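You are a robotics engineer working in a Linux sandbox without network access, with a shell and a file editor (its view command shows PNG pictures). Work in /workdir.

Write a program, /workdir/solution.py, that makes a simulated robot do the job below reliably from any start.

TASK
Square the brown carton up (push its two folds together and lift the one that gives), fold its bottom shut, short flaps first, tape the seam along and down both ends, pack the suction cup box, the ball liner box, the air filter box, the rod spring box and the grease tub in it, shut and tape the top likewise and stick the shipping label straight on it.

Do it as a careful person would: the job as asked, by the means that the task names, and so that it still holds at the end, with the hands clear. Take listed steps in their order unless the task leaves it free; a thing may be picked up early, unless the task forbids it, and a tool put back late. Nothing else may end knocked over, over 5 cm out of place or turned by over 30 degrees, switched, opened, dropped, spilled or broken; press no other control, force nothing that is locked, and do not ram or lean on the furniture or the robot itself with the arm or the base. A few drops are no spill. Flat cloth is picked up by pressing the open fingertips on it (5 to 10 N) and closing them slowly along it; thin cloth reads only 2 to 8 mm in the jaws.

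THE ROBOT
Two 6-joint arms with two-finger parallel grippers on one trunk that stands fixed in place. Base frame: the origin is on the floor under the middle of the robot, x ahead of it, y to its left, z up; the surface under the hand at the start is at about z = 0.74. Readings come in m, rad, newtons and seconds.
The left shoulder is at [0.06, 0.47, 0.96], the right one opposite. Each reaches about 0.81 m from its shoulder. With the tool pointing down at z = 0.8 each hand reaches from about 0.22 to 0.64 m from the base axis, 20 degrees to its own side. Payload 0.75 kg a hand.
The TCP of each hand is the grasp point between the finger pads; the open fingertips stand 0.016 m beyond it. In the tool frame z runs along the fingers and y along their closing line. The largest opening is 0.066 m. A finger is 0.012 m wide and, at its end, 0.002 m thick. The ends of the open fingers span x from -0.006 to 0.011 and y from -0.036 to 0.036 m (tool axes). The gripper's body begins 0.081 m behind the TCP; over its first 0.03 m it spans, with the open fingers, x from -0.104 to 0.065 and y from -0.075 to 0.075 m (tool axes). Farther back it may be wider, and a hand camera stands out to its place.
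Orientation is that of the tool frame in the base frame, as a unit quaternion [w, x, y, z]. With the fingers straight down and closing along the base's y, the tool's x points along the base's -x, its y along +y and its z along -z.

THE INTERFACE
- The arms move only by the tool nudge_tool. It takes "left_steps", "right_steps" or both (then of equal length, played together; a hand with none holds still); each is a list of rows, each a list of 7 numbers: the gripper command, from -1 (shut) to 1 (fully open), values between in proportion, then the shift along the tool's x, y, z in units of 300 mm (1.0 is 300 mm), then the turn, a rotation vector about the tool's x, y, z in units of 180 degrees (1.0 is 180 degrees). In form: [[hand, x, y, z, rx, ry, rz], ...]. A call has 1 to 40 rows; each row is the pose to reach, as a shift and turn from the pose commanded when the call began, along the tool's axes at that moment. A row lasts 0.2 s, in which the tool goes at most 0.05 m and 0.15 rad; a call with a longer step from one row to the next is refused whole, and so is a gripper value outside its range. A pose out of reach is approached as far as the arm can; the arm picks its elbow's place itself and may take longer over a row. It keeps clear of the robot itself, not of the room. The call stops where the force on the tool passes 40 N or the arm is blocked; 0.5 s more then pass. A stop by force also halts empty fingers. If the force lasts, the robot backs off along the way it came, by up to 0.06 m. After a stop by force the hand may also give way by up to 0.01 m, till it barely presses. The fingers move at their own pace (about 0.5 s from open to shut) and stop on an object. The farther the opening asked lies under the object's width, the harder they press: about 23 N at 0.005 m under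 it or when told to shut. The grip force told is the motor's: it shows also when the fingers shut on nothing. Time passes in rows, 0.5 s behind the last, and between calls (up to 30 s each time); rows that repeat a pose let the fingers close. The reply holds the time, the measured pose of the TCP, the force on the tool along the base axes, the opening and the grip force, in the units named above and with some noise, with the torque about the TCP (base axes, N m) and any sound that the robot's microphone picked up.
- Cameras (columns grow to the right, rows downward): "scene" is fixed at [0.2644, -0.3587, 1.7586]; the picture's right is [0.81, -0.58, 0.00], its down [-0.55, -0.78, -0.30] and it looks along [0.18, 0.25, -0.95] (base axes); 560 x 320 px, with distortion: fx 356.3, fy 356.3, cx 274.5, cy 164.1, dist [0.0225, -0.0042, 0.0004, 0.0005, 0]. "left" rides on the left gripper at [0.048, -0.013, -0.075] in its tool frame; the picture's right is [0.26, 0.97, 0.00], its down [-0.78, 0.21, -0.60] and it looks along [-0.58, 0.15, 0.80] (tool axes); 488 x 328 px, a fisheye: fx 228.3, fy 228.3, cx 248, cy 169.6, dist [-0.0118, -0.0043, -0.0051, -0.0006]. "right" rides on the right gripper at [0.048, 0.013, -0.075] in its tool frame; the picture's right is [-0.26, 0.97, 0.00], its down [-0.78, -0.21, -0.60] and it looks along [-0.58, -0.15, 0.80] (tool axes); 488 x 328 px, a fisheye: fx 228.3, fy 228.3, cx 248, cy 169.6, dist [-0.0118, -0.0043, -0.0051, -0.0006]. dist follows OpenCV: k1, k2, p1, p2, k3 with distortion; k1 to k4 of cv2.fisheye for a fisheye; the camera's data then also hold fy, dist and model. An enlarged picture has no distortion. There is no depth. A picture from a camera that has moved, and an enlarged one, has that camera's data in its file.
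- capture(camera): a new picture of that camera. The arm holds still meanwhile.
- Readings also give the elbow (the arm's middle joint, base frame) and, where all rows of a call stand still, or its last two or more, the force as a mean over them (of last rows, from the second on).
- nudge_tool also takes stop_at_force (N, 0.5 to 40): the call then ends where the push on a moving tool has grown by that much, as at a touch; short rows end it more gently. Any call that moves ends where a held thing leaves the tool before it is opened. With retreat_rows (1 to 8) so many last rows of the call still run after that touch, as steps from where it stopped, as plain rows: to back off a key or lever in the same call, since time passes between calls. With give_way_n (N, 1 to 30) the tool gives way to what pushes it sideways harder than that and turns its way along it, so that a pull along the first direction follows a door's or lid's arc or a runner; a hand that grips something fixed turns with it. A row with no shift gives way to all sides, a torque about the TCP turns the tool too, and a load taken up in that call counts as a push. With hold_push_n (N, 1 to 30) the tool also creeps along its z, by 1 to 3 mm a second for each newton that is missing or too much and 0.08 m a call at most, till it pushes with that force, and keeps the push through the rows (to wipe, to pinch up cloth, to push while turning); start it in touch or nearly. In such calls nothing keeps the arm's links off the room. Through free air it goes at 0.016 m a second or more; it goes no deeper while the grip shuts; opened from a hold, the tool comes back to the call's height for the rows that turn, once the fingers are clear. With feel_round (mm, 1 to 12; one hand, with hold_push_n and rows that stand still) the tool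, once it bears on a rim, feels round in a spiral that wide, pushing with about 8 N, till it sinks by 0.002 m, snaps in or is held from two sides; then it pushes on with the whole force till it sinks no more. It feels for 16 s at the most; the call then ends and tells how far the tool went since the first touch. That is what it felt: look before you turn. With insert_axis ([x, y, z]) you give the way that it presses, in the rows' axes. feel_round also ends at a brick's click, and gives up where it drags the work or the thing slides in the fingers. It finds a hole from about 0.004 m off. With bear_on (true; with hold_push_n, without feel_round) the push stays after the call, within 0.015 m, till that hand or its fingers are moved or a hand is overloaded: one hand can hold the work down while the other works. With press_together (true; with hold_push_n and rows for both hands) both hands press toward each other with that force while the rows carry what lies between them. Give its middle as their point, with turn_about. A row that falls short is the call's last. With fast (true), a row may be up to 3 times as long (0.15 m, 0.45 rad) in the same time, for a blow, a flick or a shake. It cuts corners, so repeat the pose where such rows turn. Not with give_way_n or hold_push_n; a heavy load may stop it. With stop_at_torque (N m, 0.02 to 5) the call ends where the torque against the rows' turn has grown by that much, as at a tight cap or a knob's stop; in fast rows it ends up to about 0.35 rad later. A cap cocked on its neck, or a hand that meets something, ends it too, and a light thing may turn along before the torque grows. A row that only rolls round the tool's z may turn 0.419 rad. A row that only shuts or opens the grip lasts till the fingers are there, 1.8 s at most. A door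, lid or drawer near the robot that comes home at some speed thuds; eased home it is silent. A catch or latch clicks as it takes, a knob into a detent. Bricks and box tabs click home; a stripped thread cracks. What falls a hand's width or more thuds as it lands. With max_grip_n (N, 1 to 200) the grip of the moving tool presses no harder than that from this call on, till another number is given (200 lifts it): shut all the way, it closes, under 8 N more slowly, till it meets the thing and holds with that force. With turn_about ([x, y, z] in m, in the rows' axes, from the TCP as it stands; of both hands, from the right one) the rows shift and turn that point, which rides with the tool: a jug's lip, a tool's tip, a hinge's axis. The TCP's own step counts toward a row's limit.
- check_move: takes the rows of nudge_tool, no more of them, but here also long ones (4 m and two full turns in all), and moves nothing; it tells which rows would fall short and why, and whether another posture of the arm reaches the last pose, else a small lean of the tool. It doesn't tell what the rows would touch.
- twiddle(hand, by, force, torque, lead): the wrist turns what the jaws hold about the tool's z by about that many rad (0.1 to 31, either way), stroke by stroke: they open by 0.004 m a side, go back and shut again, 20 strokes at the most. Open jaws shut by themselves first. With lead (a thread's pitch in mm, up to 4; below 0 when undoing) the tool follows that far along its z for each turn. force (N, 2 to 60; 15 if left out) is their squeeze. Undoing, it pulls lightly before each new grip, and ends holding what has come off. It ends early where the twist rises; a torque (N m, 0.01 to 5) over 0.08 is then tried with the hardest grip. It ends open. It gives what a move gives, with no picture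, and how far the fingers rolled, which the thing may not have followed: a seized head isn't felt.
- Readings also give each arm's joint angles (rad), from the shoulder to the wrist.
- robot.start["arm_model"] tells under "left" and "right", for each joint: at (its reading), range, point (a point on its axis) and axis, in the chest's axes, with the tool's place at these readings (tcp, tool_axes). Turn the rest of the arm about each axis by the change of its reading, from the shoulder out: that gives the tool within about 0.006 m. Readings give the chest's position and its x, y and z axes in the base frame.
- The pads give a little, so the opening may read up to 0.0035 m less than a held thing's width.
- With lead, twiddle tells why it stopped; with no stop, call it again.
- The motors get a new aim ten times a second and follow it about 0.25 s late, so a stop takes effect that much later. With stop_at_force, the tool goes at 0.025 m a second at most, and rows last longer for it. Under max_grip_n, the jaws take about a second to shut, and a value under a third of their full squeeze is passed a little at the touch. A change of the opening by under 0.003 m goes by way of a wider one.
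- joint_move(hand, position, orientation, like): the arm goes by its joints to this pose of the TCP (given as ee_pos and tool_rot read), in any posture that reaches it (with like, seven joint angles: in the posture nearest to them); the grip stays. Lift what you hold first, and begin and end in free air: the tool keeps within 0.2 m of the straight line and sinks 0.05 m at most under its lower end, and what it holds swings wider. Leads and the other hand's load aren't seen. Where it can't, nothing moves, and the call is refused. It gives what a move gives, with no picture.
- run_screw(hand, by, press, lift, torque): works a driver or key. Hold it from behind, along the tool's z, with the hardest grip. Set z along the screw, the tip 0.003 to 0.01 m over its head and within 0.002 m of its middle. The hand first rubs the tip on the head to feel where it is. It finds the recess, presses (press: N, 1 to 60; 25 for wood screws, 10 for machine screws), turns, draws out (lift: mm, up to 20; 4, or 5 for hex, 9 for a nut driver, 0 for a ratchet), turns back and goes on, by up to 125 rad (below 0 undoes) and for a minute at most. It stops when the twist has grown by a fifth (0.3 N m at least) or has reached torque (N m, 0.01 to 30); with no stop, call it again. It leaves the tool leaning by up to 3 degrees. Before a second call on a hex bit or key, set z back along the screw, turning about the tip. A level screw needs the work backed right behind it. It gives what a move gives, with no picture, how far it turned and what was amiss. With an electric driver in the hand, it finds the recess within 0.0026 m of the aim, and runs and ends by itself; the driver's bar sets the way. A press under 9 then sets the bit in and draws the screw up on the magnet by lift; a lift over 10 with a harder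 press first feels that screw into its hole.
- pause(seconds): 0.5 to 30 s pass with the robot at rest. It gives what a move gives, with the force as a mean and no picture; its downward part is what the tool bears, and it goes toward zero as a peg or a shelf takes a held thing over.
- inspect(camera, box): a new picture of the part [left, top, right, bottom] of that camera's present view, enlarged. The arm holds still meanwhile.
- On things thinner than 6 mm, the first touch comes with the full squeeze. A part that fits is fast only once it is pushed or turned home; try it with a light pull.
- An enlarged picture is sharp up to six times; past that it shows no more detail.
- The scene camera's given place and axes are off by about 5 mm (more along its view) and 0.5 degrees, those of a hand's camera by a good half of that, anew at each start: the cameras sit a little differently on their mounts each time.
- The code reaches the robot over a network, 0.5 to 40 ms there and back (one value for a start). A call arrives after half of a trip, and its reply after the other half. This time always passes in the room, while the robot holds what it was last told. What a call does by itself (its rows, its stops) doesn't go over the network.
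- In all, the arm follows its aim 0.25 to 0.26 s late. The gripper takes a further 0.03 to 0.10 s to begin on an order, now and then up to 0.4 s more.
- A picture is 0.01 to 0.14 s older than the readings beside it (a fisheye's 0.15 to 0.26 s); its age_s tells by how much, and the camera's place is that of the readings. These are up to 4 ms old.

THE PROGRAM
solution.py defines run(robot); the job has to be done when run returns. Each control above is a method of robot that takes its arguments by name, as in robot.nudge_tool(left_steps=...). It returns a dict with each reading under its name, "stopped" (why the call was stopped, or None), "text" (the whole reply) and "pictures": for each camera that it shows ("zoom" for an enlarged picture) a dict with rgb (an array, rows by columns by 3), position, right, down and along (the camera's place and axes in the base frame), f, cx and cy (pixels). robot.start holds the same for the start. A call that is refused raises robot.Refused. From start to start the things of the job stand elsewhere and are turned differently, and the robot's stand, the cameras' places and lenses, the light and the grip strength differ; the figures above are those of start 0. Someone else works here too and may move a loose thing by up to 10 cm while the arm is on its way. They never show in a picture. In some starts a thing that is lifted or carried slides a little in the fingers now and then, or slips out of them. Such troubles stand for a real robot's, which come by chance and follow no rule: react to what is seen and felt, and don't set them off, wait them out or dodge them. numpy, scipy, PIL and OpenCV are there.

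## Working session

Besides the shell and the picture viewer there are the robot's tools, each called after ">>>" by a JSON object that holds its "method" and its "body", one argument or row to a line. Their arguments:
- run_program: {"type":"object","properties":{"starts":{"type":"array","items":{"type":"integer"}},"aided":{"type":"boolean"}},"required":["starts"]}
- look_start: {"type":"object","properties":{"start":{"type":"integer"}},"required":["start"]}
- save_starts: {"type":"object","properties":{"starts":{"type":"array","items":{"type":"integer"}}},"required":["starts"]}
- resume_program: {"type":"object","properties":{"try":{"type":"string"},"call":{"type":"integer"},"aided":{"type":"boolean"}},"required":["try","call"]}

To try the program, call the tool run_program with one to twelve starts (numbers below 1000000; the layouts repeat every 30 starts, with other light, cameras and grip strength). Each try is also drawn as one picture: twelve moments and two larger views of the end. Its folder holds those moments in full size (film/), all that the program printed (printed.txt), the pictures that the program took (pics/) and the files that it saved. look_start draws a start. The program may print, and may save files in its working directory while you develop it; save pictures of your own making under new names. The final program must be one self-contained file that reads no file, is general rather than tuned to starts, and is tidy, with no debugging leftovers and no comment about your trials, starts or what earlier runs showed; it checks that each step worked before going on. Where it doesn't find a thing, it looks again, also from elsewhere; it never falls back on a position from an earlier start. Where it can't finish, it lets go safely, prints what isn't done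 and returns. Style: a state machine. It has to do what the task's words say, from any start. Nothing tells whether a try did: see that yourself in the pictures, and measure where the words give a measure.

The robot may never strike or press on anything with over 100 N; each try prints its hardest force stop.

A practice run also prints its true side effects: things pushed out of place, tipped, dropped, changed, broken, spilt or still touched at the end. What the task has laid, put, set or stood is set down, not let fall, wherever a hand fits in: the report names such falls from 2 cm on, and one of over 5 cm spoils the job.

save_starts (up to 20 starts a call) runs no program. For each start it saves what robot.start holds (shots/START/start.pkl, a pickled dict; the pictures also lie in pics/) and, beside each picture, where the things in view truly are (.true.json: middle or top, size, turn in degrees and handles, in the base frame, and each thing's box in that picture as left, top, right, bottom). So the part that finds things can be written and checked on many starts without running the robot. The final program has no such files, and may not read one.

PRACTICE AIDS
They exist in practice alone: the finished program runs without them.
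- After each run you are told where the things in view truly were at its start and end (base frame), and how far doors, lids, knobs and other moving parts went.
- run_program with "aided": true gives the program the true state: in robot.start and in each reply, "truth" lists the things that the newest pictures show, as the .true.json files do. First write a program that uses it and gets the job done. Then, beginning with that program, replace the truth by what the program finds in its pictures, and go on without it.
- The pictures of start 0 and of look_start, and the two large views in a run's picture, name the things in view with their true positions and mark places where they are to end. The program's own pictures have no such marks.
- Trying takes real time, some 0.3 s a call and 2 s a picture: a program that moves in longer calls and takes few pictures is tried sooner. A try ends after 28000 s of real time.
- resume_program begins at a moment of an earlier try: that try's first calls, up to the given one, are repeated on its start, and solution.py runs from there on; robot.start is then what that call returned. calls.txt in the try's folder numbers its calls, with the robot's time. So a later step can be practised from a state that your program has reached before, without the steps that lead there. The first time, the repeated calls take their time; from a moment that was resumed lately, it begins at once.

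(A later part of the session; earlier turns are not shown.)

```bash
cd /workdir; cat f/c_things.py f/d_vision.py f/z_dev.py; cat dev/b.sh
```

```text
# ---------------------------------------------------------------- the things of the job

HALF_LENGTH, HALF_WIDTH, CARD, FLAP = 0.1165, 0.0812, 0.004, 0.08
SIDES = ('near', 'far', 'left', 'right')
FLAT_HALF = V(0.1955, 0.132, 0.005)
LABEL_HALF, LABEL_Z = V(0.057, 0.038, 0.0), 0.815

# size and slot are in mm; a slot is x, y and turn in the carton, and the tool's two leans there
Good = namedtuple('Good', 'name tint size slot')
GOODS = [Good('suction cup box', 'teal', V(55, 55, 40), (-72, 3, 0, 22, 0)),
         Good('ball liner box', 'green', V(60, 40, 30), (60, -27, 180, 18, 10)),
         Good('air filter box', 'blue', V(62, 42, 40), (-3, 29, 0, -6, 10)),
         Good('rod spring box', 'red', V(62, 40, 28), (71, 26, 180, 20, -10)),
         Good('grease tub', 'yellow', V(51, 51, 38), (-8, -28, 0, -20, -10))]
TUB = GOODS[-1]


def drum(centre, radius, low, high, taper=1.0):
    """Points round both ends of an upright cylinder or cone."""
    ring = radius * np.array([heading(angle) for angle in range(0, 360, 12)])
    return np.vstack([V(*centre, low) + taper * ring, V(*centre, high) + ring])


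def good_box(good, x, y, yaw, floor=TABLE):
    return Box(V(x, y, floor + good.size[2] / 2000), rotz(yaw), good.size / 2000)


def good_shape(good, box):
    if good is TUB:
        return drum(box.centre[:2], box.half[0], box.centre[2] - box.half[2], box.centre[2] + box.half[2], 0.86)
    return corners(box)


# The tape gun's frame: from the middle of the roller, x from the handle to the head, z along the roller.
ROLL, ROLLER_RADIUS, GUN_Z = V(-0.1075, 0.061, 0), 0.0123, 0.7725
HANDLE = block((-0.2955, -0.1665), (0.0232, 0.0448), (-0.02, 0.0145))
GUN_BOXES = [HANDLE, block((-0.034, 0.013), (-0.013, 0.028), (-0.03, 0.025)), block((-0.19, -0.02), (0.0, 0.07), (-0.0325, -0.025)),
             *(Box(ROLL, rotz(angle), V(0.053, 0.022, 0.028)) for angle in range(0, 180, 45))]
GUN_LOOKS = [('red', drum(ROLL[:2], 0.0365, 0.0255, 0.026)), ('dark', drum((0, 0), ROLLER_RADIUS, 0.012, 0.024)),
             ('red', corners(Box(HANDLE.centre, HANDLE.axes, HANDLE.half - V(0.001, 0.001, 0.004)))),
             ('tape', drum(ROLL[:2], 0.055, -0.024, 0.0245))]


class Carton(namedtuple('Carton', 'x y yaw skew near far left right crease')):
    """The standing carton. yaw points to its near end; the upper flaps' angles count inward from upright.

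    crease is the height of the long flaps' creases: it stands on its lower flaps or on its taped bottom.
    """
    ON_FLAPS, ON_BOTTOM = 0.922, 0.846

    @property
    def centre(self):
        return V(self.x, self.y, 0)

    @property
    def along(self):
        return heading(self.yaw)

    @property
    def across(self):
        return heading(self.yaw - 90)

    def at(self, along=0.0, across=0.0, up=0.0):
        """A point toward the near end, toward the left side and above the long creases."""
        return self.centre + self.along * along + self.across * across + UP * (self.crease + up)

    def hinge(self, side):
        """The middle of a side's upper crease, the side's outward direction and its half length."""
        ends = heading(self.yaw - 90 + self.skew)
        sign = 1 if side in ('near', 'left') else -1
        if side in ('near', 'far'):
            return self.at(sign * HALF_LENGTH, up=-CARD), sign * cross(UP, ends), HALF_WIDTH
        return self.at() + sign * HALF_WIDTH * ends, sign * self.across, HALF_LENGTH

    def on_flap(self, side, angle, reach, gap=0.0):
        """A point off a flap's middle plane, on its outer side, when the flap stands at this angle."""
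        hinge, out, _ = self.hinge(side)
        return hinge + (UP * cosd(angle) - out * sind(angle)) * reach + (out * cosd(angle) + UP * sind(angle)) * gap

    def flap(self, side):
        angle, (hinge, out, half) = getattr(self, side), self.hinge(side)
        return Box(self.on_flap(side, angle, FLAP / 2), frame(self.on_flap(side, angle, 1) - hinge, cross(UP, out)),
                   V(half - 0.003, CARD / 2, FLAP / 2))

    def wall(self, side):
        hinge, out, half = self.hinge(side)
        height = hinge[2] - TABLE
        return Box(hinge - UP * height / 2, frame(UP, cross(UP, out)), V(half + 0.001, CARD / 2, height / 2))

    def boxes(self):
        return [self.flap(side) for side in SIDES] + [self.wall(side) for side in SIDES]

    def bulk(self):
        """The same with the inside filled."""
        height = self.crease - TABLE
        return self.boxes() + [Box(self.at(up=-height / 2), rotz(self.yaw), V(HALF_LENGTH, HALF_WIDTH, height / 2))]


class Tube(namedtuple('Tube', 'x y yaw angle')):
    """The carton lying on a long side. (x, y) is its left fold, yaw points to the right one, angle is how far it is open."""

    @property
    def fold(self):
        return V(self.x, self.y, TABLE)

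    @property
    def along(self):
        return heading(self.yaw)

    @property
    def middle(self):
        return self.fold + self.along * (CARD / 2 + HALF_LENGTH + HALF_WIDTH * cosd(self.angle)) + UP * (
            CARD / 2 + HALF_WIDTH * sind(self.angle))

    def boxes(self):
        rise, depth = self.along * cosd(self.angle) + UP * sind(self.angle), cross(UP, self.along)
        return [Box(self.middle + sign * away, frame(run, depth), V(reach, CARD / 2, half))
                for away, run, reach, half in ((rise * HALF_WIDTH, self.along, 0.132, HALF_LENGTH),
                                               (self.along * HALF_LENGTH, rise, 0.128, HALF_WIDTH)) for sign in (1, -1)]


# ---------------------------------------------------------------- pictures

# hue, its tolerance and the least strength, in the plane of log(red / green) and log(green / blue)
TINTS = {'teal': (174, 14, 0.28), 'green': (142, 16, 0.25), 'blue': (235, 20, 0.3), 'red': (6, 20, 0.45),
         'yellow': (82, 11, 0.62), 'tape': (58, 24, 0.66), 'brown': (55, 24, 0.15)}
DEPTHS = V(0.0005, 0.001, 0.002, 0.004)[:, None, None]
BINS = 12


def ramp(value):
    return np.clip(value + 0.5, 0, 1).astype(np.float32)


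def sample(image, uv):
    points = uv.reshape(-1, 2).astype(np.float32)
    padded = np.resize(points, (len(points) // 1000 + 1, 1000, 2)) if len(points) > 1000 else points[None]
    return cv2.remap(image, padded, None, cv2.INTER_LINEAR).ravel()[:len(points)].reshape(uv.shape[:-1])


class Picture:
    """A picture, the true place of its camera, and which pixels the arms leave free."""

    def __init__(self, data, turn, shift, blockers=()):
        self.data, self.size = data, V(*data['rgb'].shape[1::-1])
        self.focal, self.middle = V(data['f'], data.get('fy', data['f'])), V(data['cx'], data['cy'])
        self.fisheye, self.dist = data.get('model') == 'fisheye', data.get('dist', np.zeros(5))
        self.place(turn, shift)
        self.rgb = cv2.GaussianBlur(data['rgb'].astype(np.float32), (0, 0), 0.7)
        log = np.log(self.rgb + 8)
        self.colour = np.dstack([log.mean(2), log[..., 0] - log[..., 1], log[..., 1] - log[..., 2]])
        self.free, self.cache = np.ones(log.shape[:2], np.float32), {}
        if blockers:
            grid = np.dstack(np.meshgrid(*[np.linspace(0, n, int(n / 5)) for n in self.size]))
            hidden = Solids(blockers).hide(self.eye + 1.5 * self.rays(grid).reshape(-1, 3), self.eye, 0.003)
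            self.free = cv2.resize(1 - hidden.reshape(grid.shape[:2]).astype(np.float32), log.shape[1::-1])
        if self.fisheye:
            self.free *= cv2.erode(ramp(self.rgb.max(2) - 8), np.ones((7, 7)))
        self.free[:3] = self.free[-3:] = self.free[:, :3] = self.free[:, -3:] = 0

    def place(self, turn, shift):
        self.eye = self.data['position'] + shift
        self.axes = turn @ np.column_stack([self.data[name] for name in ('right', 'down', 'along')])

    def stretch(self, r):
        k = self.dist
        return 1 + r * r * (k[0] + r * r * (k[1] + r * r * (k[2] + r * r * k[3] if self.fisheye else k[4])))

    def project(self, points):
        local = (points - self.eye) @ self.axes
        side = np.linalg.norm(local[..., :2], axis=-1, keepdims=True) + 1e-12
        r = np.arctan2(side, local[..., 2:]) if self.fisheye else side / np.maximum(local[..., 2:], 1e-3)
        return self.middle + self.focal * local[..., :2] / side * r * self.stretch(np.minimum(r, 1.5))

    def rays(self, uv):
        plane = (uv - self.middle) / self.focal
        r = seen = np.linalg.norm(plane, axis=-1, keepdims=True) + 1e-12
        for _ in range(6):
            r = seen / self.stretch(np.minimum(r, 1.5))
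        angle = r if self.fisheye else np.arctan(r)
        return np.concatenate([plane / seen * np.sin(angle), np.cos(angle)], -1) @ self.axes.T

    def on_plane(self, uv, z):
        ray = self.rays(uv)
        return self.eye + ray * (z - self.eye[2]) / ray[..., 2:]

    def tint(self, name):
        """How far each pixel has a colour, from 0 to 1."""
        if name not in self.cache:
            light, a, b = self.colour.transpose(2, 0, 1)
            strength = np.hypot(a, b)
            if name == 'dark':
                level = ramp((48 - self.rgb.max(2) + 0.65 * self.rgb.min(2)) / 36)
            elif name == 'white':
                level = ramp((light - 4.85) / 0.5) * ramp((0.2 - strength) / 0.1)
            else:
                hue, tolerance, least = TINTS[name]
                level = ramp((tolerance - abs(wrap(np.degrees(np.arctan2(b, a)) - hue))) / 8) * ramp((strength - least) / 0.2)
            if name not in ('dark', 'brown'):
                filled = np.zeros_like(level)
                for contour in cv2.findContours((level > 0.4).astype(np.uint8), cv2.RETR_EXTERNAL, cv2.CHAIN_APPROX_SIMPLE)[0]:
                    hull = cv2.convexHull(contour)
                    if cv2.contourArea(contour) > 0.55 * cv2.contourArea(hull) > 0:
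                        cv2.fillConvexPoly(filled, hull, 1.0)
                level = np.maximum(level, cv2.erode(filled, np.ones((3, 3))))
            self.cache[name] = level
        return self.cache[name]

    def blobs(self, tint, z):
        """The patches of a colour, laid on a level plane: middle and area."""
        mask = cv2.morphologyEx((self.tint(tint) * self.free > 0.5).astype(np.uint8), cv2.MORPH_CLOSE, np.ones((3, 3)))
        found = []
        for contour in cv2.findContours(mask, cv2.RETR_EXTERNAL, cv2.CHAIN_APPROX_SIMPLE)[0]:
            if cv2.contourArea(contour) > 20 and self.rays(contour[:, 0])[:, 2].max() < -0.2:
                moments = cv2.moments(cv2.convexHull(self.on_plane(contour[:, 0], z)[:, :2].astype(np.float32) * 1000))
                found.append((V(moments['m10'], moments['m01']) / moments['m00'] / 1000, moments['m00'] / 1e6))
        return found

    def outline(self, vertices, loose=0):
        """Points on a convex body's outline, and outward steps of one metre; not between the last loose vertices."""
        uv = self.project(vertices)
        first = cv2.convexHull(uv.astype(np.float32), returnPoints=False)[:, 0]
        second = np.roll(first, -1)
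        side = uv[second] - uv[first]
        ends = np.r_[0, np.cumsum(np.linalg.norm(side, axis=1) * (np.minimum(first, second) < len(uv) - loose))]
        marks = (np.arange(72) + 0.5) / 72 * ends[-1]
        n = np.searchsorted(ends, marks) - 1
        points = uv[first[n]] + side[n] * ((marks - ends[n]) / np.diff(ends)[n])[:, None]
        normals = side[n, ::-1] * V(1, -1) / np.linalg.norm(side[n], axis=1, keepdims=True)
        return points, normals * self.focal[0] / norm(vertices.mean(0) - self.eye)

    def contrast(self, tint, points, normals):
        """For points of an outline: by how much more the colour shows inside than outside, and whether they are in view."""
        level, free = self.tint(tint), sample(self.free, points)
        steps = DEPTHS.reshape(-1, *[1] * points.ndim) * normals
        return (sample(level, points - steps) - sample(level, points + steps)).mean(0) * free, free

    def match(self, tint, vertices):
        """How well a body of one colour fits, and how much of its outline is in view."""
        points, normals = self.outline(vertices)
        contrast, free = self.contrast(tint, points, normals)
        step = normals / norm(normals[0])
        inner, outer = (cv2.remap(self.colour, (points + s * step).astype(np.float32)[None], None, cv2.INTER_LINEAR)[0] for s in (-1, 1))
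        sharp = np.linalg.norm(inner - outer, axis=1) * sample(self.tint(tint), points - 4 * step) * free
        return (contrast + np.sqrt(sharp)).mean() / 1.6, free.mean()

    def edges(self, blur):
        """For each direction across it, how much of an edge runs through each pixel, from 0 to 1."""
        if blur not in self.cache:
            smooth = cv2.GaussianBlur(self.colour * np.float32([1, 4, 3]), (0, 0), blur)
            gx, gy = (cv2.Sobel(smooth, cv2.CV_32F, *order) * (blur + 0.7) / 8 for order in ((1, 0), (0, 1)))
            xx, xy, yy = (gx * gx).sum(2), (gx * gy).sum(2), (gy * gy).sum(2)
            free = self.free * (1 - cv2.dilate(cv2.erode(ramp((self.tint('dark') - 0.6) * 5) * ramp(
                (0.2 - np.hypot(self.colour[..., 1], self.colour[..., 2])) / 0.05), np.ones((5, 5))), np.ones((11, 11))))
            layers = []
            for c, s, _ in map(heading, np.arange(BINS) * 180 / BINS):
                across = np.maximum(c * c * xx + 2 * c * s * xy + s * s * yy, 0)
                strength = np.maximum(np.sqrt(across) - 1.5 * np.sqrt(np.maximum(xx + yy - across, 0)), 0)
                layers.append(strength / (strength + 0.04) * free)
            self.cache[blur] = np.vstack(layers).astype(np.float32)
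        return self.cache[blur]

    def support(self, points, runs, blur, shifts=None):
        """How much of an edge shows at points of lines that run a given way; with shifts, for each of them."""
        uv = self.project(points)
        run = self.project(points + 0.001 * runs) - uv
        layer = np.round((np.arctan2(run[:, 1], run[:, 0]) / math.pi + 0.5) * BINS) % BINS
        if shifts is not None:
            uv = uv + sum(shifts[:, n, None, None] * (self.project(points + 0.01 * axis) - uv) / 0.01
                          for n, axis in enumerate((AHEAD, LEFT)))
        return sample(self.edges(blur), np.clip(uv, 0, self.size - 1) + layer[:, None] * V(0, self.size[1]))


def climb(score, start, steps, scales=(4, 2, 1, 0.5, 0.25)):
    """The nearest peak of a score."""
    x = np.array(start, float)
    best = score(x)
    for scale in scales:
        for _ in range(8):
            before = best
            for step in np.vstack([np.diag(steps), -np.diag(steps)]) * scale:
                if step.any() and (value := score(x + step)) > best:
                    x, best = x + step, value
            if best == before:
                break
    return x


def grid(reach, step):
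    line = np.arange(-reach, reach + step / 2, step)
    return np.dstack(np.meshgrid(line, line)).reshape(-1, 2)


# ---------------------------------------------------------------- finding things

def fit_good(picture, good, floor=TABLE):
    """The good's box, or None where it is not plainly seen."""
    def match(x):
        return picture.match(good.tint, good_shape(good, good_box(good, *x, floor)))

    found = []
    for middle, area in picture.blobs(good.tint, floor + good.size[2] / 1500):
        if 0.35 < area / (good.size[0] * good.size[1] / 1e6) < 2.8:
            yaw = max(range(0, 180, 10), key=lambda angle: match((*middle, angle))[0])
            x = climb(lambda x: match(x)[0], (*middle, yaw), V(0.001, 0.001, 0 if good is TUB else 2))
            score, seen = match(x)
            if seen > 0.55 and score > 0.4 * seen:
                found.append((score, tuple(x)))
    return good_box(good, *max(found)[1], floor) if found else None


def fit_label(picture):
    """The label on its feeder as a flat box whose x points away from the free end, or None."""
    def box(x):
        return Box(V(x[0], x[1], LABEL_Z), rotz(x[2]), LABEL_HALF)

    def score(x):
        return picture.match('white', corners(box(x)))[0]

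    found = []
    for middle, area in picture.blobs('white', LABEL_Z):
        if 0.5 < area / (4 * LABEL_HALF[0] * LABEL_HALF[1]) < 1.6:
            yaw = max(range(-90, 90, 5), key=lambda angle: score((*middle, angle)))
            found.append(climb(score, (*middle, yaw), V(0.001, 0.001, 1)))
    best = max(found, key=score, default=None)
    return box(best) if found and score(best) > 0.35 else None


def gun_match(pictures, p, R):
    return sum(picture.match(tint, p + shape @ R.T)[0] for picture in pictures for tint, shape in GUN_LOOKS)


def fit_gun(picture):
    """The pose of the tape gun as it lies on the table, or None."""
    def pose(x):
        return V(x[0], x[1], GUN_Z) - rotz(x[2]) @ ROLL, rotz(x[2])

    def score(x):
        return gun_match([picture], *pose(x))

    found = []
    for middle, area in picture.blobs('red', GUN_Z + 0.026):
        if 0.0025 < area < 0.006:
            yaw = max(range(-90, 90, 3), key=lambda angle: score((*middle, angle)))
            found.append(climb(score, (*middle, yaw), V(0.001, 0.001, 0.5)))
    best = max(found, key=score, default=None)
    return pose(best) if found and score(best) > 1.3 else None


def box_lines(boxes, eye, hiders=None):
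    """Points on the long edges of thin boxes that show from the eye, and the way that each edge runs."""
    points, runs = [], []
    for box in boxes:
        for axis, other in ((0, 2), (2, 0)):
            line = np.linspace(-1, 1, int(box.half[axis] / 0.004) + 3)[1:-1, None] * box.half[axis] * box.axes[:, axis]
            for s, t in itertools.product((1, -1), repeat=2):
                points.append(box.centre + line + s * box.half[1] * box.axes[:, 1] + t * box.half[other] * box.axes[:, other])
                runs.append(np.broadcast_to(box.axes[:, axis], line.shape))
    points, runs = np.vstack(points), np.vstack(runs)
    shown = ~Solids(hiders or boxes).hide(points, eye, -0.0004)
    return points[shown], runs[shown]


def flat_lines(tube):
    """The outline of the flat carton and the slots between its flaps."""
    length, half = 2 * FLAT_HALF[0], FLAT_HALF[1]
    lines = [((0, -0.05), (0, 0.05)), ((length, -0.05), (length, 0.05))]
    for s in (1, -1):
        lines += [((x, s * 0.055), (x, s * (half - 0.006))) for x in (0.003, 0.158, 0.164, length - 0.003)]
        lines += [((0.005, s * (half - 0.002)), (0.155, s * (half - 0.002))), ((0.168, s * half), (length - 0.005, s * half))]
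    axes = rotz(tube.yaw)[:, :2]
    parts = [np.linspace(a, b, int(math.dist(a, b) / 0.006)) @ axes.T for a, b in lines]
    return (tube.fold + UP * 0.0085 + np.vstack(parts),
            np.vstack([np.broadcast_to(unit(part[-1] - part[0]), part.shape) for part in parts]))


def search(picture, guesses, lines, reach, blur=2.0):
    """Among these shapes, each shifted over the table by up to reach, the one whose edges show best."""
    shifts, found = grid(reach, 0.002 * blur if reach > 0.1 else 0.003), []
    for guess in guesses:
        scores = (picture.support(*lines(guess), blur, shifts) - 0.1).sum(1)
        dx, dy = shifts[scores.argmax()]
        found.append((scores.max(), guess._replace(x=guess.x + dx, y=guess.y + dy)))
    return [shape for _, shape in sorted(found, reverse=True)]


def refine(picture, shape, lines, steps, scales=(2, 1, 0.4)):
    """The nearest fit of a shape's edges, its score, and the mean support of the edges that are in view."""
    def score(x):
        return (picture.support(*lines(type(shape)(*x)), 0.9) - 0.1).sum()

    shape = type(shape)(*climb(score, shape, steps, scales).tolist())
    points, runs = lines(shape)
    seen = sample(picture.free, picture.project(points)).sum()
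    return score(shape), picture.support(points, runs, 0.9).sum() / max(seen, 0.4 * len(points)), shape


def fit_flat(picture, middle, reach, yaws):
    """The flat carton, sought round a place, or None."""
    guesses = [Tube(*(middle - heading(yaw) * FLAT_HALF[0])[:2], yaw, 2) for yaw in yaws]
    found = search(picture, guesses, flat_lines, reach, 3.0 if reach > 0.1 else 2.0)[:3]
    _, quality, tube = max(refine(picture, guess, flat_lines, V(0.001, 0.001, 0.3, 0), (4, 2, 1, 0.4)) for guess in found)
    return tube if quality > 0.3 else None


def fit_tube(picture, guess):
    """The opened carton as it lies, or None."""
    def lines(tube):
        return box_lines(tube.boxes(), picture.eye)

    guesses = [guess._replace(yaw=guess.yaw + turn, angle=angle) for turn in range(-16, 17, 2) for angle in (60, 70, 76, 82, 88)]
    found = search(picture, guesses, lines, 0.06)[:4]
    _, quality, tube = max(refine(picture, tube, lines, V(0.001, 0.001, 0.4, 1)) for tube in found)
    return tube if quality > 0.25 else None


def fit_carton(picture, guess, flaps, reach=0.03, turn=12):
    """The standing carton near a guess, or None; flaps gives the range of angles for each flap that is to be measured."""
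    def lines(carton):
        return box_lines(carton.boxes(), picture.eye)

    def with_flaps(carton):
        for side, (low, high) in flaps.items():
            def score(option, side=side):
                points, runs = box_lines([option.flap(side)], picture.eye, option.boxes())
                return (picture.support(points, runs, 0.9) - 0.15).sum() if len(points) else 0

            carton = max((carton._replace(**{side: angle}) for angle in np.arange(low, high + 1, 2.0)), key=score)
        return carton

    guesses = [guess._replace(yaw=guess.yaw + angle) for angle in np.arange(-turn, turn + 1, 1.5)]
    steps = V(0.001, 0.001, 0.4, 0.7, *[1.5 * (side in flaps) for side in SIDES], 0)
    fits = [refine(picture, with_flaps(carton), lines, steps) for carton in search(picture, guesses, lines, reach)[:2]]
    carton = search(picture, [max(fits)[2]], lines, 0.012)[0]
    _, quality, carton = max(fits + [refine(picture, with_flaps(carton), lines, steps)])
    return carton if quality > 0.22 else None


def finger_shape(p, R, width, side):
    """The last 25 mm of a finger; the last four points are where it is cut off."""
    sections = [(x, side * (width / 2 + y), z) for xs, ys, z in (((-0.0013, 0.0057), (0, 0.002), 0.0163),
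                                                                ((-0.0098, 0.0147), (0.002, 0.011), -0.009)) for x in xs for y in ys]
    return p + np.array(sections) @ R.T


def find_fingers(picture, p, R, width, reach):
    """Where the two fingertips show in a picture: (place in the tool frame, pixel) for each that is plainly seen."""
    outlines = [picture.outline(finger_shape(p, R, width, side), loose=4) for side in (1, -1)]
    scale = norm(outlines[0][1][0])

    def best(parts, shifts):
        scores = sum(picture.contrast('dark', points + shifts[:, None], normals)[0].mean(1) for points, normals in parts)
        return shifts[scores.argmax()], scores.max()

    common, _ = best(outlines, grid(reach, 0.001) * scale)
    found = []
    for side, outline in zip((1, -1), outlines):
        shift, _ = best([outline], common + grid(0.005, 0.0005) * scale)
        shift, score = best([outline], shift + grid(0.0005, 0.000125) * scale)
        tip = V(0.002, side * width / 2, 0.012)
        if score > 0.35:
            found.append((tip, picture.project(p + R @ tip) + shift))
    return found


def solve_errors(arms, sights, touches):
    """The scene camera's turn and shift and both arms' joint offsets, from fingertips seen and the table touched."""
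    def pose(x, hand, angles):
        return arms[hand].kin.pose(angles + x[6:].reshape(2, 6)[HANDS.index(hand)])

    def misfit(x):
        out = [x / np.r_[[0.007] * 3, 0.005, 0.005, 0.009, np.tile([0.012, 0.012, 0.012, 0.035, 0.035, 0.035], 2)] * 0.7]
        for hand, angles, picture, fingers in sights:
            p, R = pose(x, hand, angles)
            picture.place(rmat(x[:3]), x[3:6])
            out += [(picture.project(p + R @ tip) - uv) * norm(p - picture.eye) / picture.focal[0] / 0.0008 for tip, uv in fingers]
        for hand, angles in touches:
            p, R = pose(x, hand, angles)
            out.append([(hand_points(p, R, 0)[:, 2].min() + 0.0005 - TABLE) / 0.0006])
        return np.concatenate(out)

    result = least_squares(misfit, np.zeros(18), loss='soft_l1', x_scale=0.01, max_nfev=40)
    return result.x, float(np.median(np.abs(misfit(result.x)[18:]))) * 0.0008


# ---------------------------------------------------------------- development only
import pickle, os, sys, glob, builtins, time
np.set_printoptions(precision=4, suppress=True, linewidth=200)
class Rec:
    def __init__(s, robot):
        s._r = robot; s.start = robot.start; s.Refused = robot.Refused; s.n = 0; s.last = robot.start
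        s.f = open('log.pkl', 'wb'); pickle.dump(('start', {}, robot.start), s.f); s.f.flush()
    def __getattr__(s, name):
        def call(**k):
            s.n += 1
            s.last = r = getattr(s._r, name)(**k)
            pickle.dump((name, k, r), s.f); s.f.flush()
            return r
        return call
def quiet(limit=2100):
    import threading
    sys.stdout = open('out.txt', 'w', buffering=1)
    def bark(): print('WATCHDOG'); os._exit(1)
    t = threading.Timer(limit, bark); t.daemon = True; t.start()
#!/bin/bash
# build the development solution.py from f/ plus the given files
cd /workdir; cat f/[a-y]_*.py f/z_dev.py "$@" > solution.py; python3 -m py_compile solution.py && echo built
```

```bash
cd /workdir; for f in s1 s2 s3 s4; do echo "#### $f"; cat dev/$f.py; done; echo '#### dbg'; cat dev/dbg.py
```

```text
#### s1
L,W,H,FL=0.23,0.16,0.10,0.08
def cosd(x): return math.cos(math.radians(x))
def sind(x): return math.sin(math.radians(x))
def forked(lean_dir,deg,flip=1):
    """tool down, leaning toward lean_dir, fingers closing in the plane of the lean"""
    z=-(UP*cosd(deg)+unit(lean_dir)*sind(deg))
    return frame(z,flip*np.asarray(lean_dir))
def tipdist(b):
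    (pl,Rl),(pr,Rr)=b.arm['left'].pose,b.arm['right'].pose
    return np.linalg.norm(pl+Rl@TIP-pr-Rr@TIP)
def open_up(b,O,a):
    RL=tilted(-a,24,-a); RR=tilted(a,10,a)
    b.move(left=[at(O-a*0.012+UP*0.12,RL,0.066),at(O-a*0.012+UP*0.015,RL)],right=[at(O+a*0.405+UP*0.12,RR,0.066),at(O+a*0.405+UP*0.015,RR)])
    b.move(left=at(O-a*0.012+UP*0.005,RL),right=at(O+a*0.405+UP*0.002,RR),speed=0.02); say(b,'down')
    b.move(left=at(O+a*0.012+UP*0.005,RL),speed=0.02)
    b.move(right=[at(O+a*(0.39-d)+UP*z,RR) for d,z in ((0.0,0.002),(0.015,0.018),(0.05,0.022))],speed=0.02,hold=2); say(b,f'push'); print(tipdist(b))
    look(b,pat='wall')
    b.move(right=at(O+a*(0.39-0.05)+UP*0.07,RR),speed=0.03,hold=1); say(b,'lift'); print(tipdist(b)); look(b,pat='wall')
    C=V(-0.005,0,0)
    def corner(th,s,ov,press=0):
        return at(O+a*(s-ov+L+W*cosd(th))+UP*(0.004+W*sind(th)-press),tilted(a,np.interp(th,[30,60,100],[10,0,-32]),a),tip=C)
    for ths in ((40,50,60,70),(80,90,100,105)):
        Lw=[]; Rw=[]
        for th in ths:
            s=0.012+0.10*(cosd(25)-cosd(th)); h=np.interp(th,[20,60],[0.008,0.025])
            RL=tilted(-a,np.interp(th,[25,70,105],[24,33,58]),-a)
            Lw.append(at(O+a*(s+(h-0.007)*cosd(th)/sind(th))+UP*h,RL))
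            Rw.append(corner(th,s,np.interp(th,[40,60,100],[0.03,0.018,0.012]),np.interp(th,[80,105],[0,0.006])))
        b.move(left=Lw,right=Rw,speed=0.04,hold=1); say(b,f'th{th}'); look(b,pat='wall')
    pl,Rl=Lw[-1]
    b.move(left=[(pl-a*0.03+UP*0.015,Rl),(pl-a*0.07+UP*0.04,Rl),(pl-a*0.14+UP*0.08,Rl)],right=[corner(th,s,0.008,0.007) for th in (112,118,122)],speed=0.06); say(b,'away'); look(b,pat='wall')
    for th in (130,138):
        b.move(right=corner(th,s,0.004,0.007),speed=0.03,hold=1); say(b,f'over{th}','right'); look(b,pat='wall')
    b.move(right=[corner(th,s,0,-0.002) for th in (130,120,110,100,90,80)],speed=0.04)
    p,R=b.arm['right'].goal; b.move(right=(p+UP*0.05+a*0.02,R)); r=look(b,pat='carton')
#### s2
def T(r,n):
    t=[t for t in r['truth'] if t['name']=='brown carton '+n]
    return t[0] if t else None
def squeeze_pose(c,n,e,half,kappa=30,g=None):
    """n: from the hand to the carton; e: side to which the hand's body leans"""
    z=n*cosd(kappa)-e*sind(kappa)
    R=frame(z,np.cross(z,-e))
    return at(c-n*half,R,g,V(0,0,0.016))
def roll(b,c0,c1,a0,a1,half,sign=1,top=0.91):
    """quarter turn about the horizontal axis a (left to right); sign 1 raises the near side"""
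    def both(c,a,psi,gap):
        e=rot(-a,psi*sign)@UP
        return squeeze_pose(c,a,e,half+gap,g=OPEN),squeeze_pose(c,-a,rot(-a,psi*sign*0.3)@UP,half+gap,g=0)
    def go(keys,**k):
        ps=[both(*x) for x in keys]
        return b.move(left=[p[0] for p in ps],right=[p[1] for p in ps],**k)
    l,r=both(c0+UP*0.10,a0,-45,0.03)
    b.jump('left',*l[:2]); b.jump('right',*r[:2])
    go([(c0,a0,-45,0.025)]); say(b,'beside')
    go([(c0,a0,-45,-0.010)],speed=0.03,hold=1); say(b,'squeezed'); look(b,pat='wall')
    keys=[]
    for f in np.linspace(0.15,1,7):
        c=c0+(c1-c0)*f; psi=-45+90*max(0,(f-0.15)/0.85)
        c[2]=np.interp(f,[0,0.15,0.45,0.8,1],[c0[2],c0[2]+0.04,top,top,c1[2]+0.015])
        keys.append((c,unit(a0+(a1-a0)*f),psi,-0.010))
    go(keys,speed=0.08,turn=0.5,hold=1); say(b,'rolled'); look(b)
    go([(c1,a1,45,-0.010)],speed=0.03,hold=1); say(b,'down')
    go([(c1,a1,45,0.025)],speed=0.04); go([(c1+UP*0.08,a1,20,0.05)])
    return look(b)
def short_flaps(b,c,a,zr,top=135):
    """c: middle; a: left to right; zr: height of the creases"""
    n=np.cross(UP,a)
    def pose(side,ang,r=0.05,out=0.0):
        o=a*side                      # outward
        hinge=c*V(1,1,0)+UP*zr+o*0.1135
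        along=UP*cosd(ang)-o*sind(ang); normal=o*cosd(ang)+UP*sind(ang)
        lean=np.interp(ang,[0,90,135],[35,20,12])
        R=forked(o,lean,side*(-1)); R=rot(R[:,1],-8*1)@R if False else R
        return at(hinge+along*r+normal*(0.005+out),R,0.0)
    for h,s in (('left',-1),('right',1)):
        p,R,g=pose(s,0,0.06,0.03); b.jump(h,p+UP*0.03,R)
    b.move(left=pose(-1,0,0.06,0.02),right=pose(1,0,0.06,0.02)); say(b,'outside')
    for angs in ((0,15,30,45),(60,75,90),(105,120),(top,)):
        b.move(left=[pose(-1,t,np.interp(t,[0,90],[0.06,0.045])) for t in angs],right=[pose(1,t,np.interp(t,[0,90],[0.06,0.045])) for t in angs],speed=0.04,hold=1); say(b,f'{angs[-1]}'); look(b)
    b.move(left=[pose(-1,t,0.045) for t in (110,85,60)],right=[pose(1,t,0.045) for t in (110,85,60)],speed=0.04)
    (pl,Rl),(pr,Rr)=b.arm['left'].goal,b.arm['right'].goal
    b.move(left=(pl+UP*0.06-a*0.1,Rl),right=(pr+UP*0.06+a*0.1,Rr)); return look(b)
#### s3
GRIP_IN_GUN=V(-0.191,0.036,-0.003)
DROOP=41
def gun_axes(travel,gamma):
    """gun upright, handle leaning by gamma toward the way it travels"""
    u=-travel*sind(gamma)-UP*cosd(gamma); v=-travel*cosd(gamma)+UP*sind(gamma)
    return np.column_stack([u,v,np.cross(u,v)])
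def gun_pose(P,G):
    """tool pose that puts the roller's middle at P with the gun's axes G"""
    return P+G@GRIP_IN_GUN, G@frame(V(sind(DROOP),0,-cosd(DROOP)),V(0,-1,0))
def carton_now(b):
    r=look(b,P=(0.40,-0.10,0.9),half=70)
    t=T(r,'inside'); return V(*t['top'][:2],0),t['yaw']
def yaw_carton(b,c0,t0,c1,t1,ztop=1.004):
    """pinch the right-hand long flap and drag"""
    def pose(c,t,z,g):
        m=np.cross(t,UP)
        return (c-m*0.081+UP*z,tilted(-m,0,t),g)
    b.move(left=(V(0.3,0.25,1.05),DOWN))
    p,R,g=pose(c0,t0,ztop+0.05,0.05); b.jump('right',p,R)
    b.move(right=[pose(c0,t0,ztop+0.04,0.05),pose(c0,t0,ztop-0.02,0.05)],speed=0.08); b.grip('right',0,4); say(b,'pinch','right')
    ang=math.degrees(math.atan2(np.cross(t0,t1)[2],t0@t1))
    b.move(right=[pose(c0+(c1-c0)*f,rotz(ang*f)@t0,ztop-0.018,0) for f in np.linspace(0,1,7)],speed=0.08,hold=1); say(b,'turned','right')
    b.grip('right',0.04,3); b.move(right=pose(c1,t1,ztop+0.05,0.04))

HL,HW,CARD=0.1165,0.0812,0.004
def flap_point(c,out,half,zc,ang,r,gap=0.0):
    """point on the outer face of the flap whose wall lies toward out"""
    along=UP*cosd(ang)-out*sind(ang); normal=out*cosd(ang)+UP*sind(ang)
    return c+out*half+UP*zc+along*r+normal*(CARD/2+0.002+gap)
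def finger(R,side,g=OPEN):
    """tool-frame tip of the finger that lies toward side"""
    return V(0.004,np.sign(R[:,1]@side)*(g/2+0.001),0.016)
def straddle(c,t,zc,along=0.07,press=0.0,lean=35):
    return at(c+t*along+UP*(zc+CARD/2-press),tilted(t,lean,t),OPEN)
def above(k,h): return (k[0]+UP*h,*k[1:])
def long_flaps(b,c,t,zc=0.922,a0=0):
    m=np.cross(t,UP)
    def lk(): look(b,P=(0.40,-0.10,0.85),half=70,pat='top')
    Rw=rot(t,-20)@forked(-t,28,1); 
    if Rw[:,0]@m>0: Rw=Rw@rotz(180)
    def wedge(h): return at(c+t*0.055+m*0.008+UP*(zc-0.002+h),Rw,OPEN,finger(Rw,t))
    Rl=tilted(t,66,t)
    def left(side,ang,g,back=0.0,press=0.0):
        Q=rot(t,-ang*side)
        return at(c+m*side*HW+UP*(zc-press)+Q@(t*(0.095+back)+UP*(0.05+back*0.3)),Q@Rl,g)
    Rv=tilted(-m,10,t)
    def tips(y,h,g): return at(c-t*0.03+m*y+UP*(zc+0.002+h),Rv,g)
    p,R,g=wedge(0.13); b.jump('right',p,R)
    p,R,g=left(1,a0,0.04,0.07); b.jump('left',p+UP*0.03,R,-1)
    b.move(right=wedge(0.04),left=left(1,a0,0.04,0.05),speed=0.08)
    b.move(right=wedge(-0.010),left=left(1,a0,0.04),speed=0.04,hold=1); say(b,'wedge')
    b.grip('left',0,4); say(b,'pinch','left'); print(b.arm['left'].torque)
    b.move(left=[left(1,x,0,0,0.004) for x in (a0,0,10,20,30,40,52)],speed=0.04,turn=0.4,hold=1); say(b,f'left','left'); print(b.arm['left'].torque); lk()
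    p,R,g=wedge(-0.01); way=unit(UP*0.88-t*0.47)
    b.move(right=[(p+way*0.035,R)],left=left(1,55,0,0,0.004),speed=0.04); b.move(right=[(p+way*0.12,R)]); say(b,'out'); lk()
    b.move(left=[left(1,x,0,0,0.004) for x in (60,70,78)],right=tips(0.028,0.09,0.0),speed=0.1,turn=0.4,hold=1); say(b,'78'); lk()
    b.move(right=tips(0.028,0.025,0.0)); b.move(right=tips(0.028,0.003,0.0),speed=0.03,hold=1); say(b,'onto'); lk()
    b.move(left=left(1,78,0.012),hold=2); b.move(left=left(1,78,0.012,0.05),speed=0.05); say(b,'let go'); lk()
    b.move(right=tips(0.028,-0.012,0.0),speed=0.03,hold=1); say(b,'flat'); lk()
    b.move(left=[left(1,40,0.04,0.06),left(-1,0,0.04,0.06)]); b.move(left=left(-1,0,0.04),speed=0.05,hold=1); b.grip('left',0,4); say(b,'pinch2'); 
    b.move(left=[left(-1,x,0,0,0.004) for x in (0,10,20,30,40,50,60,72)],speed=0.04,turn=0.4,hold=1); say(b,f'right72'); print(b.arm['left'].torque); lk()
    b.move(right=[tips(0.028,0.04,0.0),tips(0,0.045,OPEN),tips(0,0.035,OPEN)],speed=0.05,hold=1); say(b,'up'); lk()
    b.move(right=tips(0,0.004,OPEN),speed=0.03,hold=1); say(b,'both'); lk()
    b.move(left=left(-1,75,0.012),hold=2); b.move(left=left(-1,75,0.012,0.05),speed=0.05); say(b,'let go'); lk()
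    b.move(right=tips(0,-0.02,OPEN),speed=0.03,hold=2); say(b,'flat'); lk()
    ck(b,c=c,t=t)
    p,R,g=straddle(c,t,zc,press=-0.04)
    b.move(left=above(left(-1,60,0.012,0.09),0.05)); b.jump('left',p+t*0.05+UP*0.03,R,np.sign(max(b.arm['left'].kin.solutions(*straddle(c,t,zc)[:2]),key=lambda q:-abs(q[3]))[4])); b.move(left=straddle(c,t,zc,press=-0.015),speed=0.1,hold=1)
    b.move(left=straddle(c,t,zc,press=0.02),speed=0.03,hold=1); say(b,'straddle'); lk()
    b.move(right=[tips(0,0.04,OPEN),tips(-0.15,0.10,OPEN)]); say(b,'held'); b.robot.capture(camera='left')
    return carton_now(b)
#### s4
def axis_t(phi): return rotz(-phi)@V(-1,0,0)
def turn_over(b,c0,phi0,c1,phi1,sign=-1):
    half=0.1185; z0,z1,top=0.855,0.809,0.925
    def both(c,phi,z,psi,gap,kap):
        t=axis_t(phi); e=rot(t,psi*sign)@UP; k=kap*cosd(psi)
        zr=t*cosd(k)-e*sind(k); zl=-axis_t(np.interp(phi,[40,62],[22,32]))*cosd(30)-UP*sind(30)
        return (at(c+t*(half+gap)+UP*z,frame(zl,np.cross(zl,-UP)),0.0),
                at(c-t*(half+gap)+UP*z,frame(zr,np.cross(zr,e)),OPEN))
    def go(keys,**k):
        ps=[both(*x) for x in keys]
        return b.move(left=[p[0] for p in ps],right=[p[1] for p in ps],**k)
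    l,r=both(c0,phi0,z0+0.10,0,0.02,75)
    b.jump('left',*l[:2]); b.jump('right',*r[:2])
    go([(c0,phi0,z0,0,0.02,60)]); say(b,'beside')
    go([(c0,phi0,z0,0,-0.012,60)],speed=0.03,hold=1); say(b,'squeezed')
    mid=(c0+c1)/2
    go([(c0,phi0,z0+0.02,0,-0.012,60),(mid,55,top-0.03,0,-0.012,50),(mid,62,top,10,-0.012,40)],speed=0.06,turn=0.4,hold=1); say(b,'up'); look(b)
    go([(mid,62,top,p,-0.012,38) for p in range(20,100,10)],speed=0.08,turn=0.5,hold=1); say(b,'90'); look(b)
    go([(mid,62,top,p,-0.012,38) for p in range(100,181,10)],speed=0.08,turn=0.5,hold=1); say(b,'180'); look(b)
    go([(c1,(62+phi1)/2,top-0.03,180,-0.012,38),(c1,phi1,z1+0.03,180,-0.012,38)],speed=0.06,turn=0.4)
    go([(c1,phi1,z1-0.002,180,-0.012,38)],speed=0.03,hold=1); say(b,'down')
    go([(c1,phi1,z1,180,0.02,38)],speed=0.04); go([(c1,phi1,z1+0.15,180,0.03,38)])
    return look(b)
def spread(b,c,t,zc=0.846):
    m=np.cross(t,UP)
    def pose(side,ang,r,gap=0.0):
        o=m*side; along=UP*cosd(ang)+o*sind(ang); normal=-o*cosd(ang)+UP*sind(ang)
        lean=np.interp(ang,[0,90,135],[25,20,20])
        R=tilted(unit(o+t*1.2),lean+15,t) if side>0 else tilted(o,lean,o)
        return at(c+t*0.06+o*HW+UP*zc+along*r+normal*(0.005+gap),R,0.0)
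    for h,s in (('left',1),('right',-1)):
        p,R,g=pose(s,0,0.12,-0.02); b.jump(h,p,R)
    b.move(left=[pose(1,0,0.10,0.022),pose(1,0,0.055,0.022)],right=[pose(-1,0,0.10,0.022),pose(-1,0,0.055,0.022)],speed=0.06); say(b,'inside')
    for angs in ((0,15,30),(45,60),(75,90),(105,120),(135,)):
        b.move(left=[pose(1,a,0.055) for a in angs],right=[pose(-1,a,0.055) for a in angs],speed=0.04,hold=1); say(b,f'{angs[-1]}'); look(b,pat='top')
    b.move(left=[pose(1,a,0.055) for a in (110,85,60,40)],right=[pose(-1,a,0.055) for a in (110,85,60,40)],speed=0.04)
    (pl,Rl),(pr,Rr)=b.arm['left'].goal,b.arm['right'].goal
    b.move(left=(pl+UP*0.10+V(0,0.12,0),Rl),right=(pr+UP*0.10+V(0,-0.1,0),Rr)); return look(b)
#### dbg
OFFS={9:{'left':[-0.6,-0.3,0.3,2,1.3,-0.1],'right':[-0.5,0.4,-0.5,0.5,1.3,-1]},1:{'left':[-0.2,-0.3,-0.3,1.8,-0.9,1.],'right':[-0.7,0,-0.5,0.4,2.1,2.6]}}
import os
def startno(): return int(os.getcwd().split('start')[-1].split('_')[0])
def mkbot(robot):
    b=Bot(Rec(robot))
    for h in HANDS:
        a=b.arm[h]; a.off=np.radians(OFFS[startno()][h]); a.qd=a.q+a.off
    return b
def say(b,tag,*hs):
    for h in hs or HANDS:
        a=b.arm[h]; p,R=a.pose; gp,gR=a.goal
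        print(f'#{b.robot.n} {tag} {h[0]} p',np.round(p,3),'err',np.round((p-gp)*1000,1),np.round(np.degrees(rvec(R@gR.T)),1),'F',np.round(a.force,0),'w',a.width,b.last['stopped'] or '')
def shot(b,P,half=60,cam='scene'):
    c=b.robot.start['pictures']['scene'] if 'scene' in b.robot.start.get('pictures',{}) else None
    if c is None:
        if not hasattr(b,'sc'): b.sc=b.robot.capture(camera='scene')['pictures']['scene']
        c=b.sc
    u,v=project(c,P); H,W=c['rgb'].shape[:2]
    r=b.robot.inspect(camera='scene',box=[int(max(0,u-half*1.75)),int(max(0,v-half)),int(min(W,u+half*1.75)),int(min(H,v+half))])
    return r
def tell(r,pat='carton'):
    print('   ', '; '.join(t['name'].replace('brown carton','c')+(f" {t['now']:.0f}" if 'now' in t else f" {t.get('centre')} y{t.get('yaw')} t{t.get('tilt')}") for t in sorted(r.get('truth',[]),key=lambda t:t['name']) if pat in t['name'] and 'inside' not in t['name']))
def truth(r,name):
    return [t for t in r['truth'] if t['name']==name][0]
def tilted(lean_dir,deg,xdir):
    """tool pointing down, its body leaning toward lean_dir; tool x toward xdir"""
    z=-(UP*math.cos(math.radians(deg))+unit(lean_dir)*math.sin(math.radians(deg)))
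    return frame(z,np.cross(z,xdir))
TIP=V(0.004,0,0.016)
def at(p,R,g=None,tip=TIP): return (p-R@tip,R) if g is None else (p-R@tip,R,g)
class _P(pickle.Pickler):
    def reducer_override(s,o):
        if isinstance(o,type) and o.__module__=='<run_path>': return (eval,(f"__import__('builtins')._G['{o.__name__}']",))
        return NotImplemented
import builtins; builtins._G=globals()
def ck(b,**extra):
    """checkpoint for resume"""
    rb=b.robot; b.robot=None; last=b.last; b.last=None
    with open(f'ck_{rb.n}.pkl','wb') as f: _P(f).dump((b,extra,rb.n))
    b.robot=rb; b.last=last
    print('CHECKPOINT',rb.n)
def resume(robot,run,n):
    import glob
    b,extra,n=pickle.load(open(glob.glob(f'/workdir/runs/{run}*/ck_{n}.pkl')[0],'rb'))
    b.robot=Rec(robot); b.robot.n=n; b.last={'stopped':None}
    return b,extra
def look(b,P=(0.42,-0.2,0.82),half=85,pat='carton'):
    r=shot(b,V(*P),half); tell(r,pat); return r
def view(b,h,eye,target,up=UP,high=20):
    """tool pose that puts the hand's camera at eye, looking at target"""
    sg=1 if h=='left' else -1
    C=np.column_stack([V(0.26*sg,0.97,0),V(-0.78,0.21*sg,-0.60),V(-0.58,0.15*sg,0.80)]); U,_,Wt=np.linalg.svd(C); C=U@Wt
    z=unit(target-eye); x=unit(np.cross(z,up)); R=rot(x,-high)@np.column_stack([x,np.cross(z,x),z])@C.T
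    return eye-R@CAM_AT[h],R
def zoom(b,h,P,half=50):
    c=b.robot.capture(camera=h)['pictures'][h]; u,v=project(c,P)
    return b.robot.inspect(camera=h,box=[int(max(0,u-half*1.5)),int(max(0,v-half)),int(min(488,u+half*1.5)),int(min(328,v+half))])
def rejoin(robot,run,n,now):
    b,x=resume(robot,run,n); b.take(robot.start); b.last={'stopped':None}; b.robot.n=now
    for h in HANDS:
        a=b.arm[h]; b.resync(h); a.grip=a.width if a.squeeze<3 else 0.0
        p,R=a.goal; b.jump(h,p+UP*0.01,R,np.sign(a.q[4]))
    return b,x
import sys
def quiet():
    sys.stdout=open('out.txt','w',buffering=1)
```

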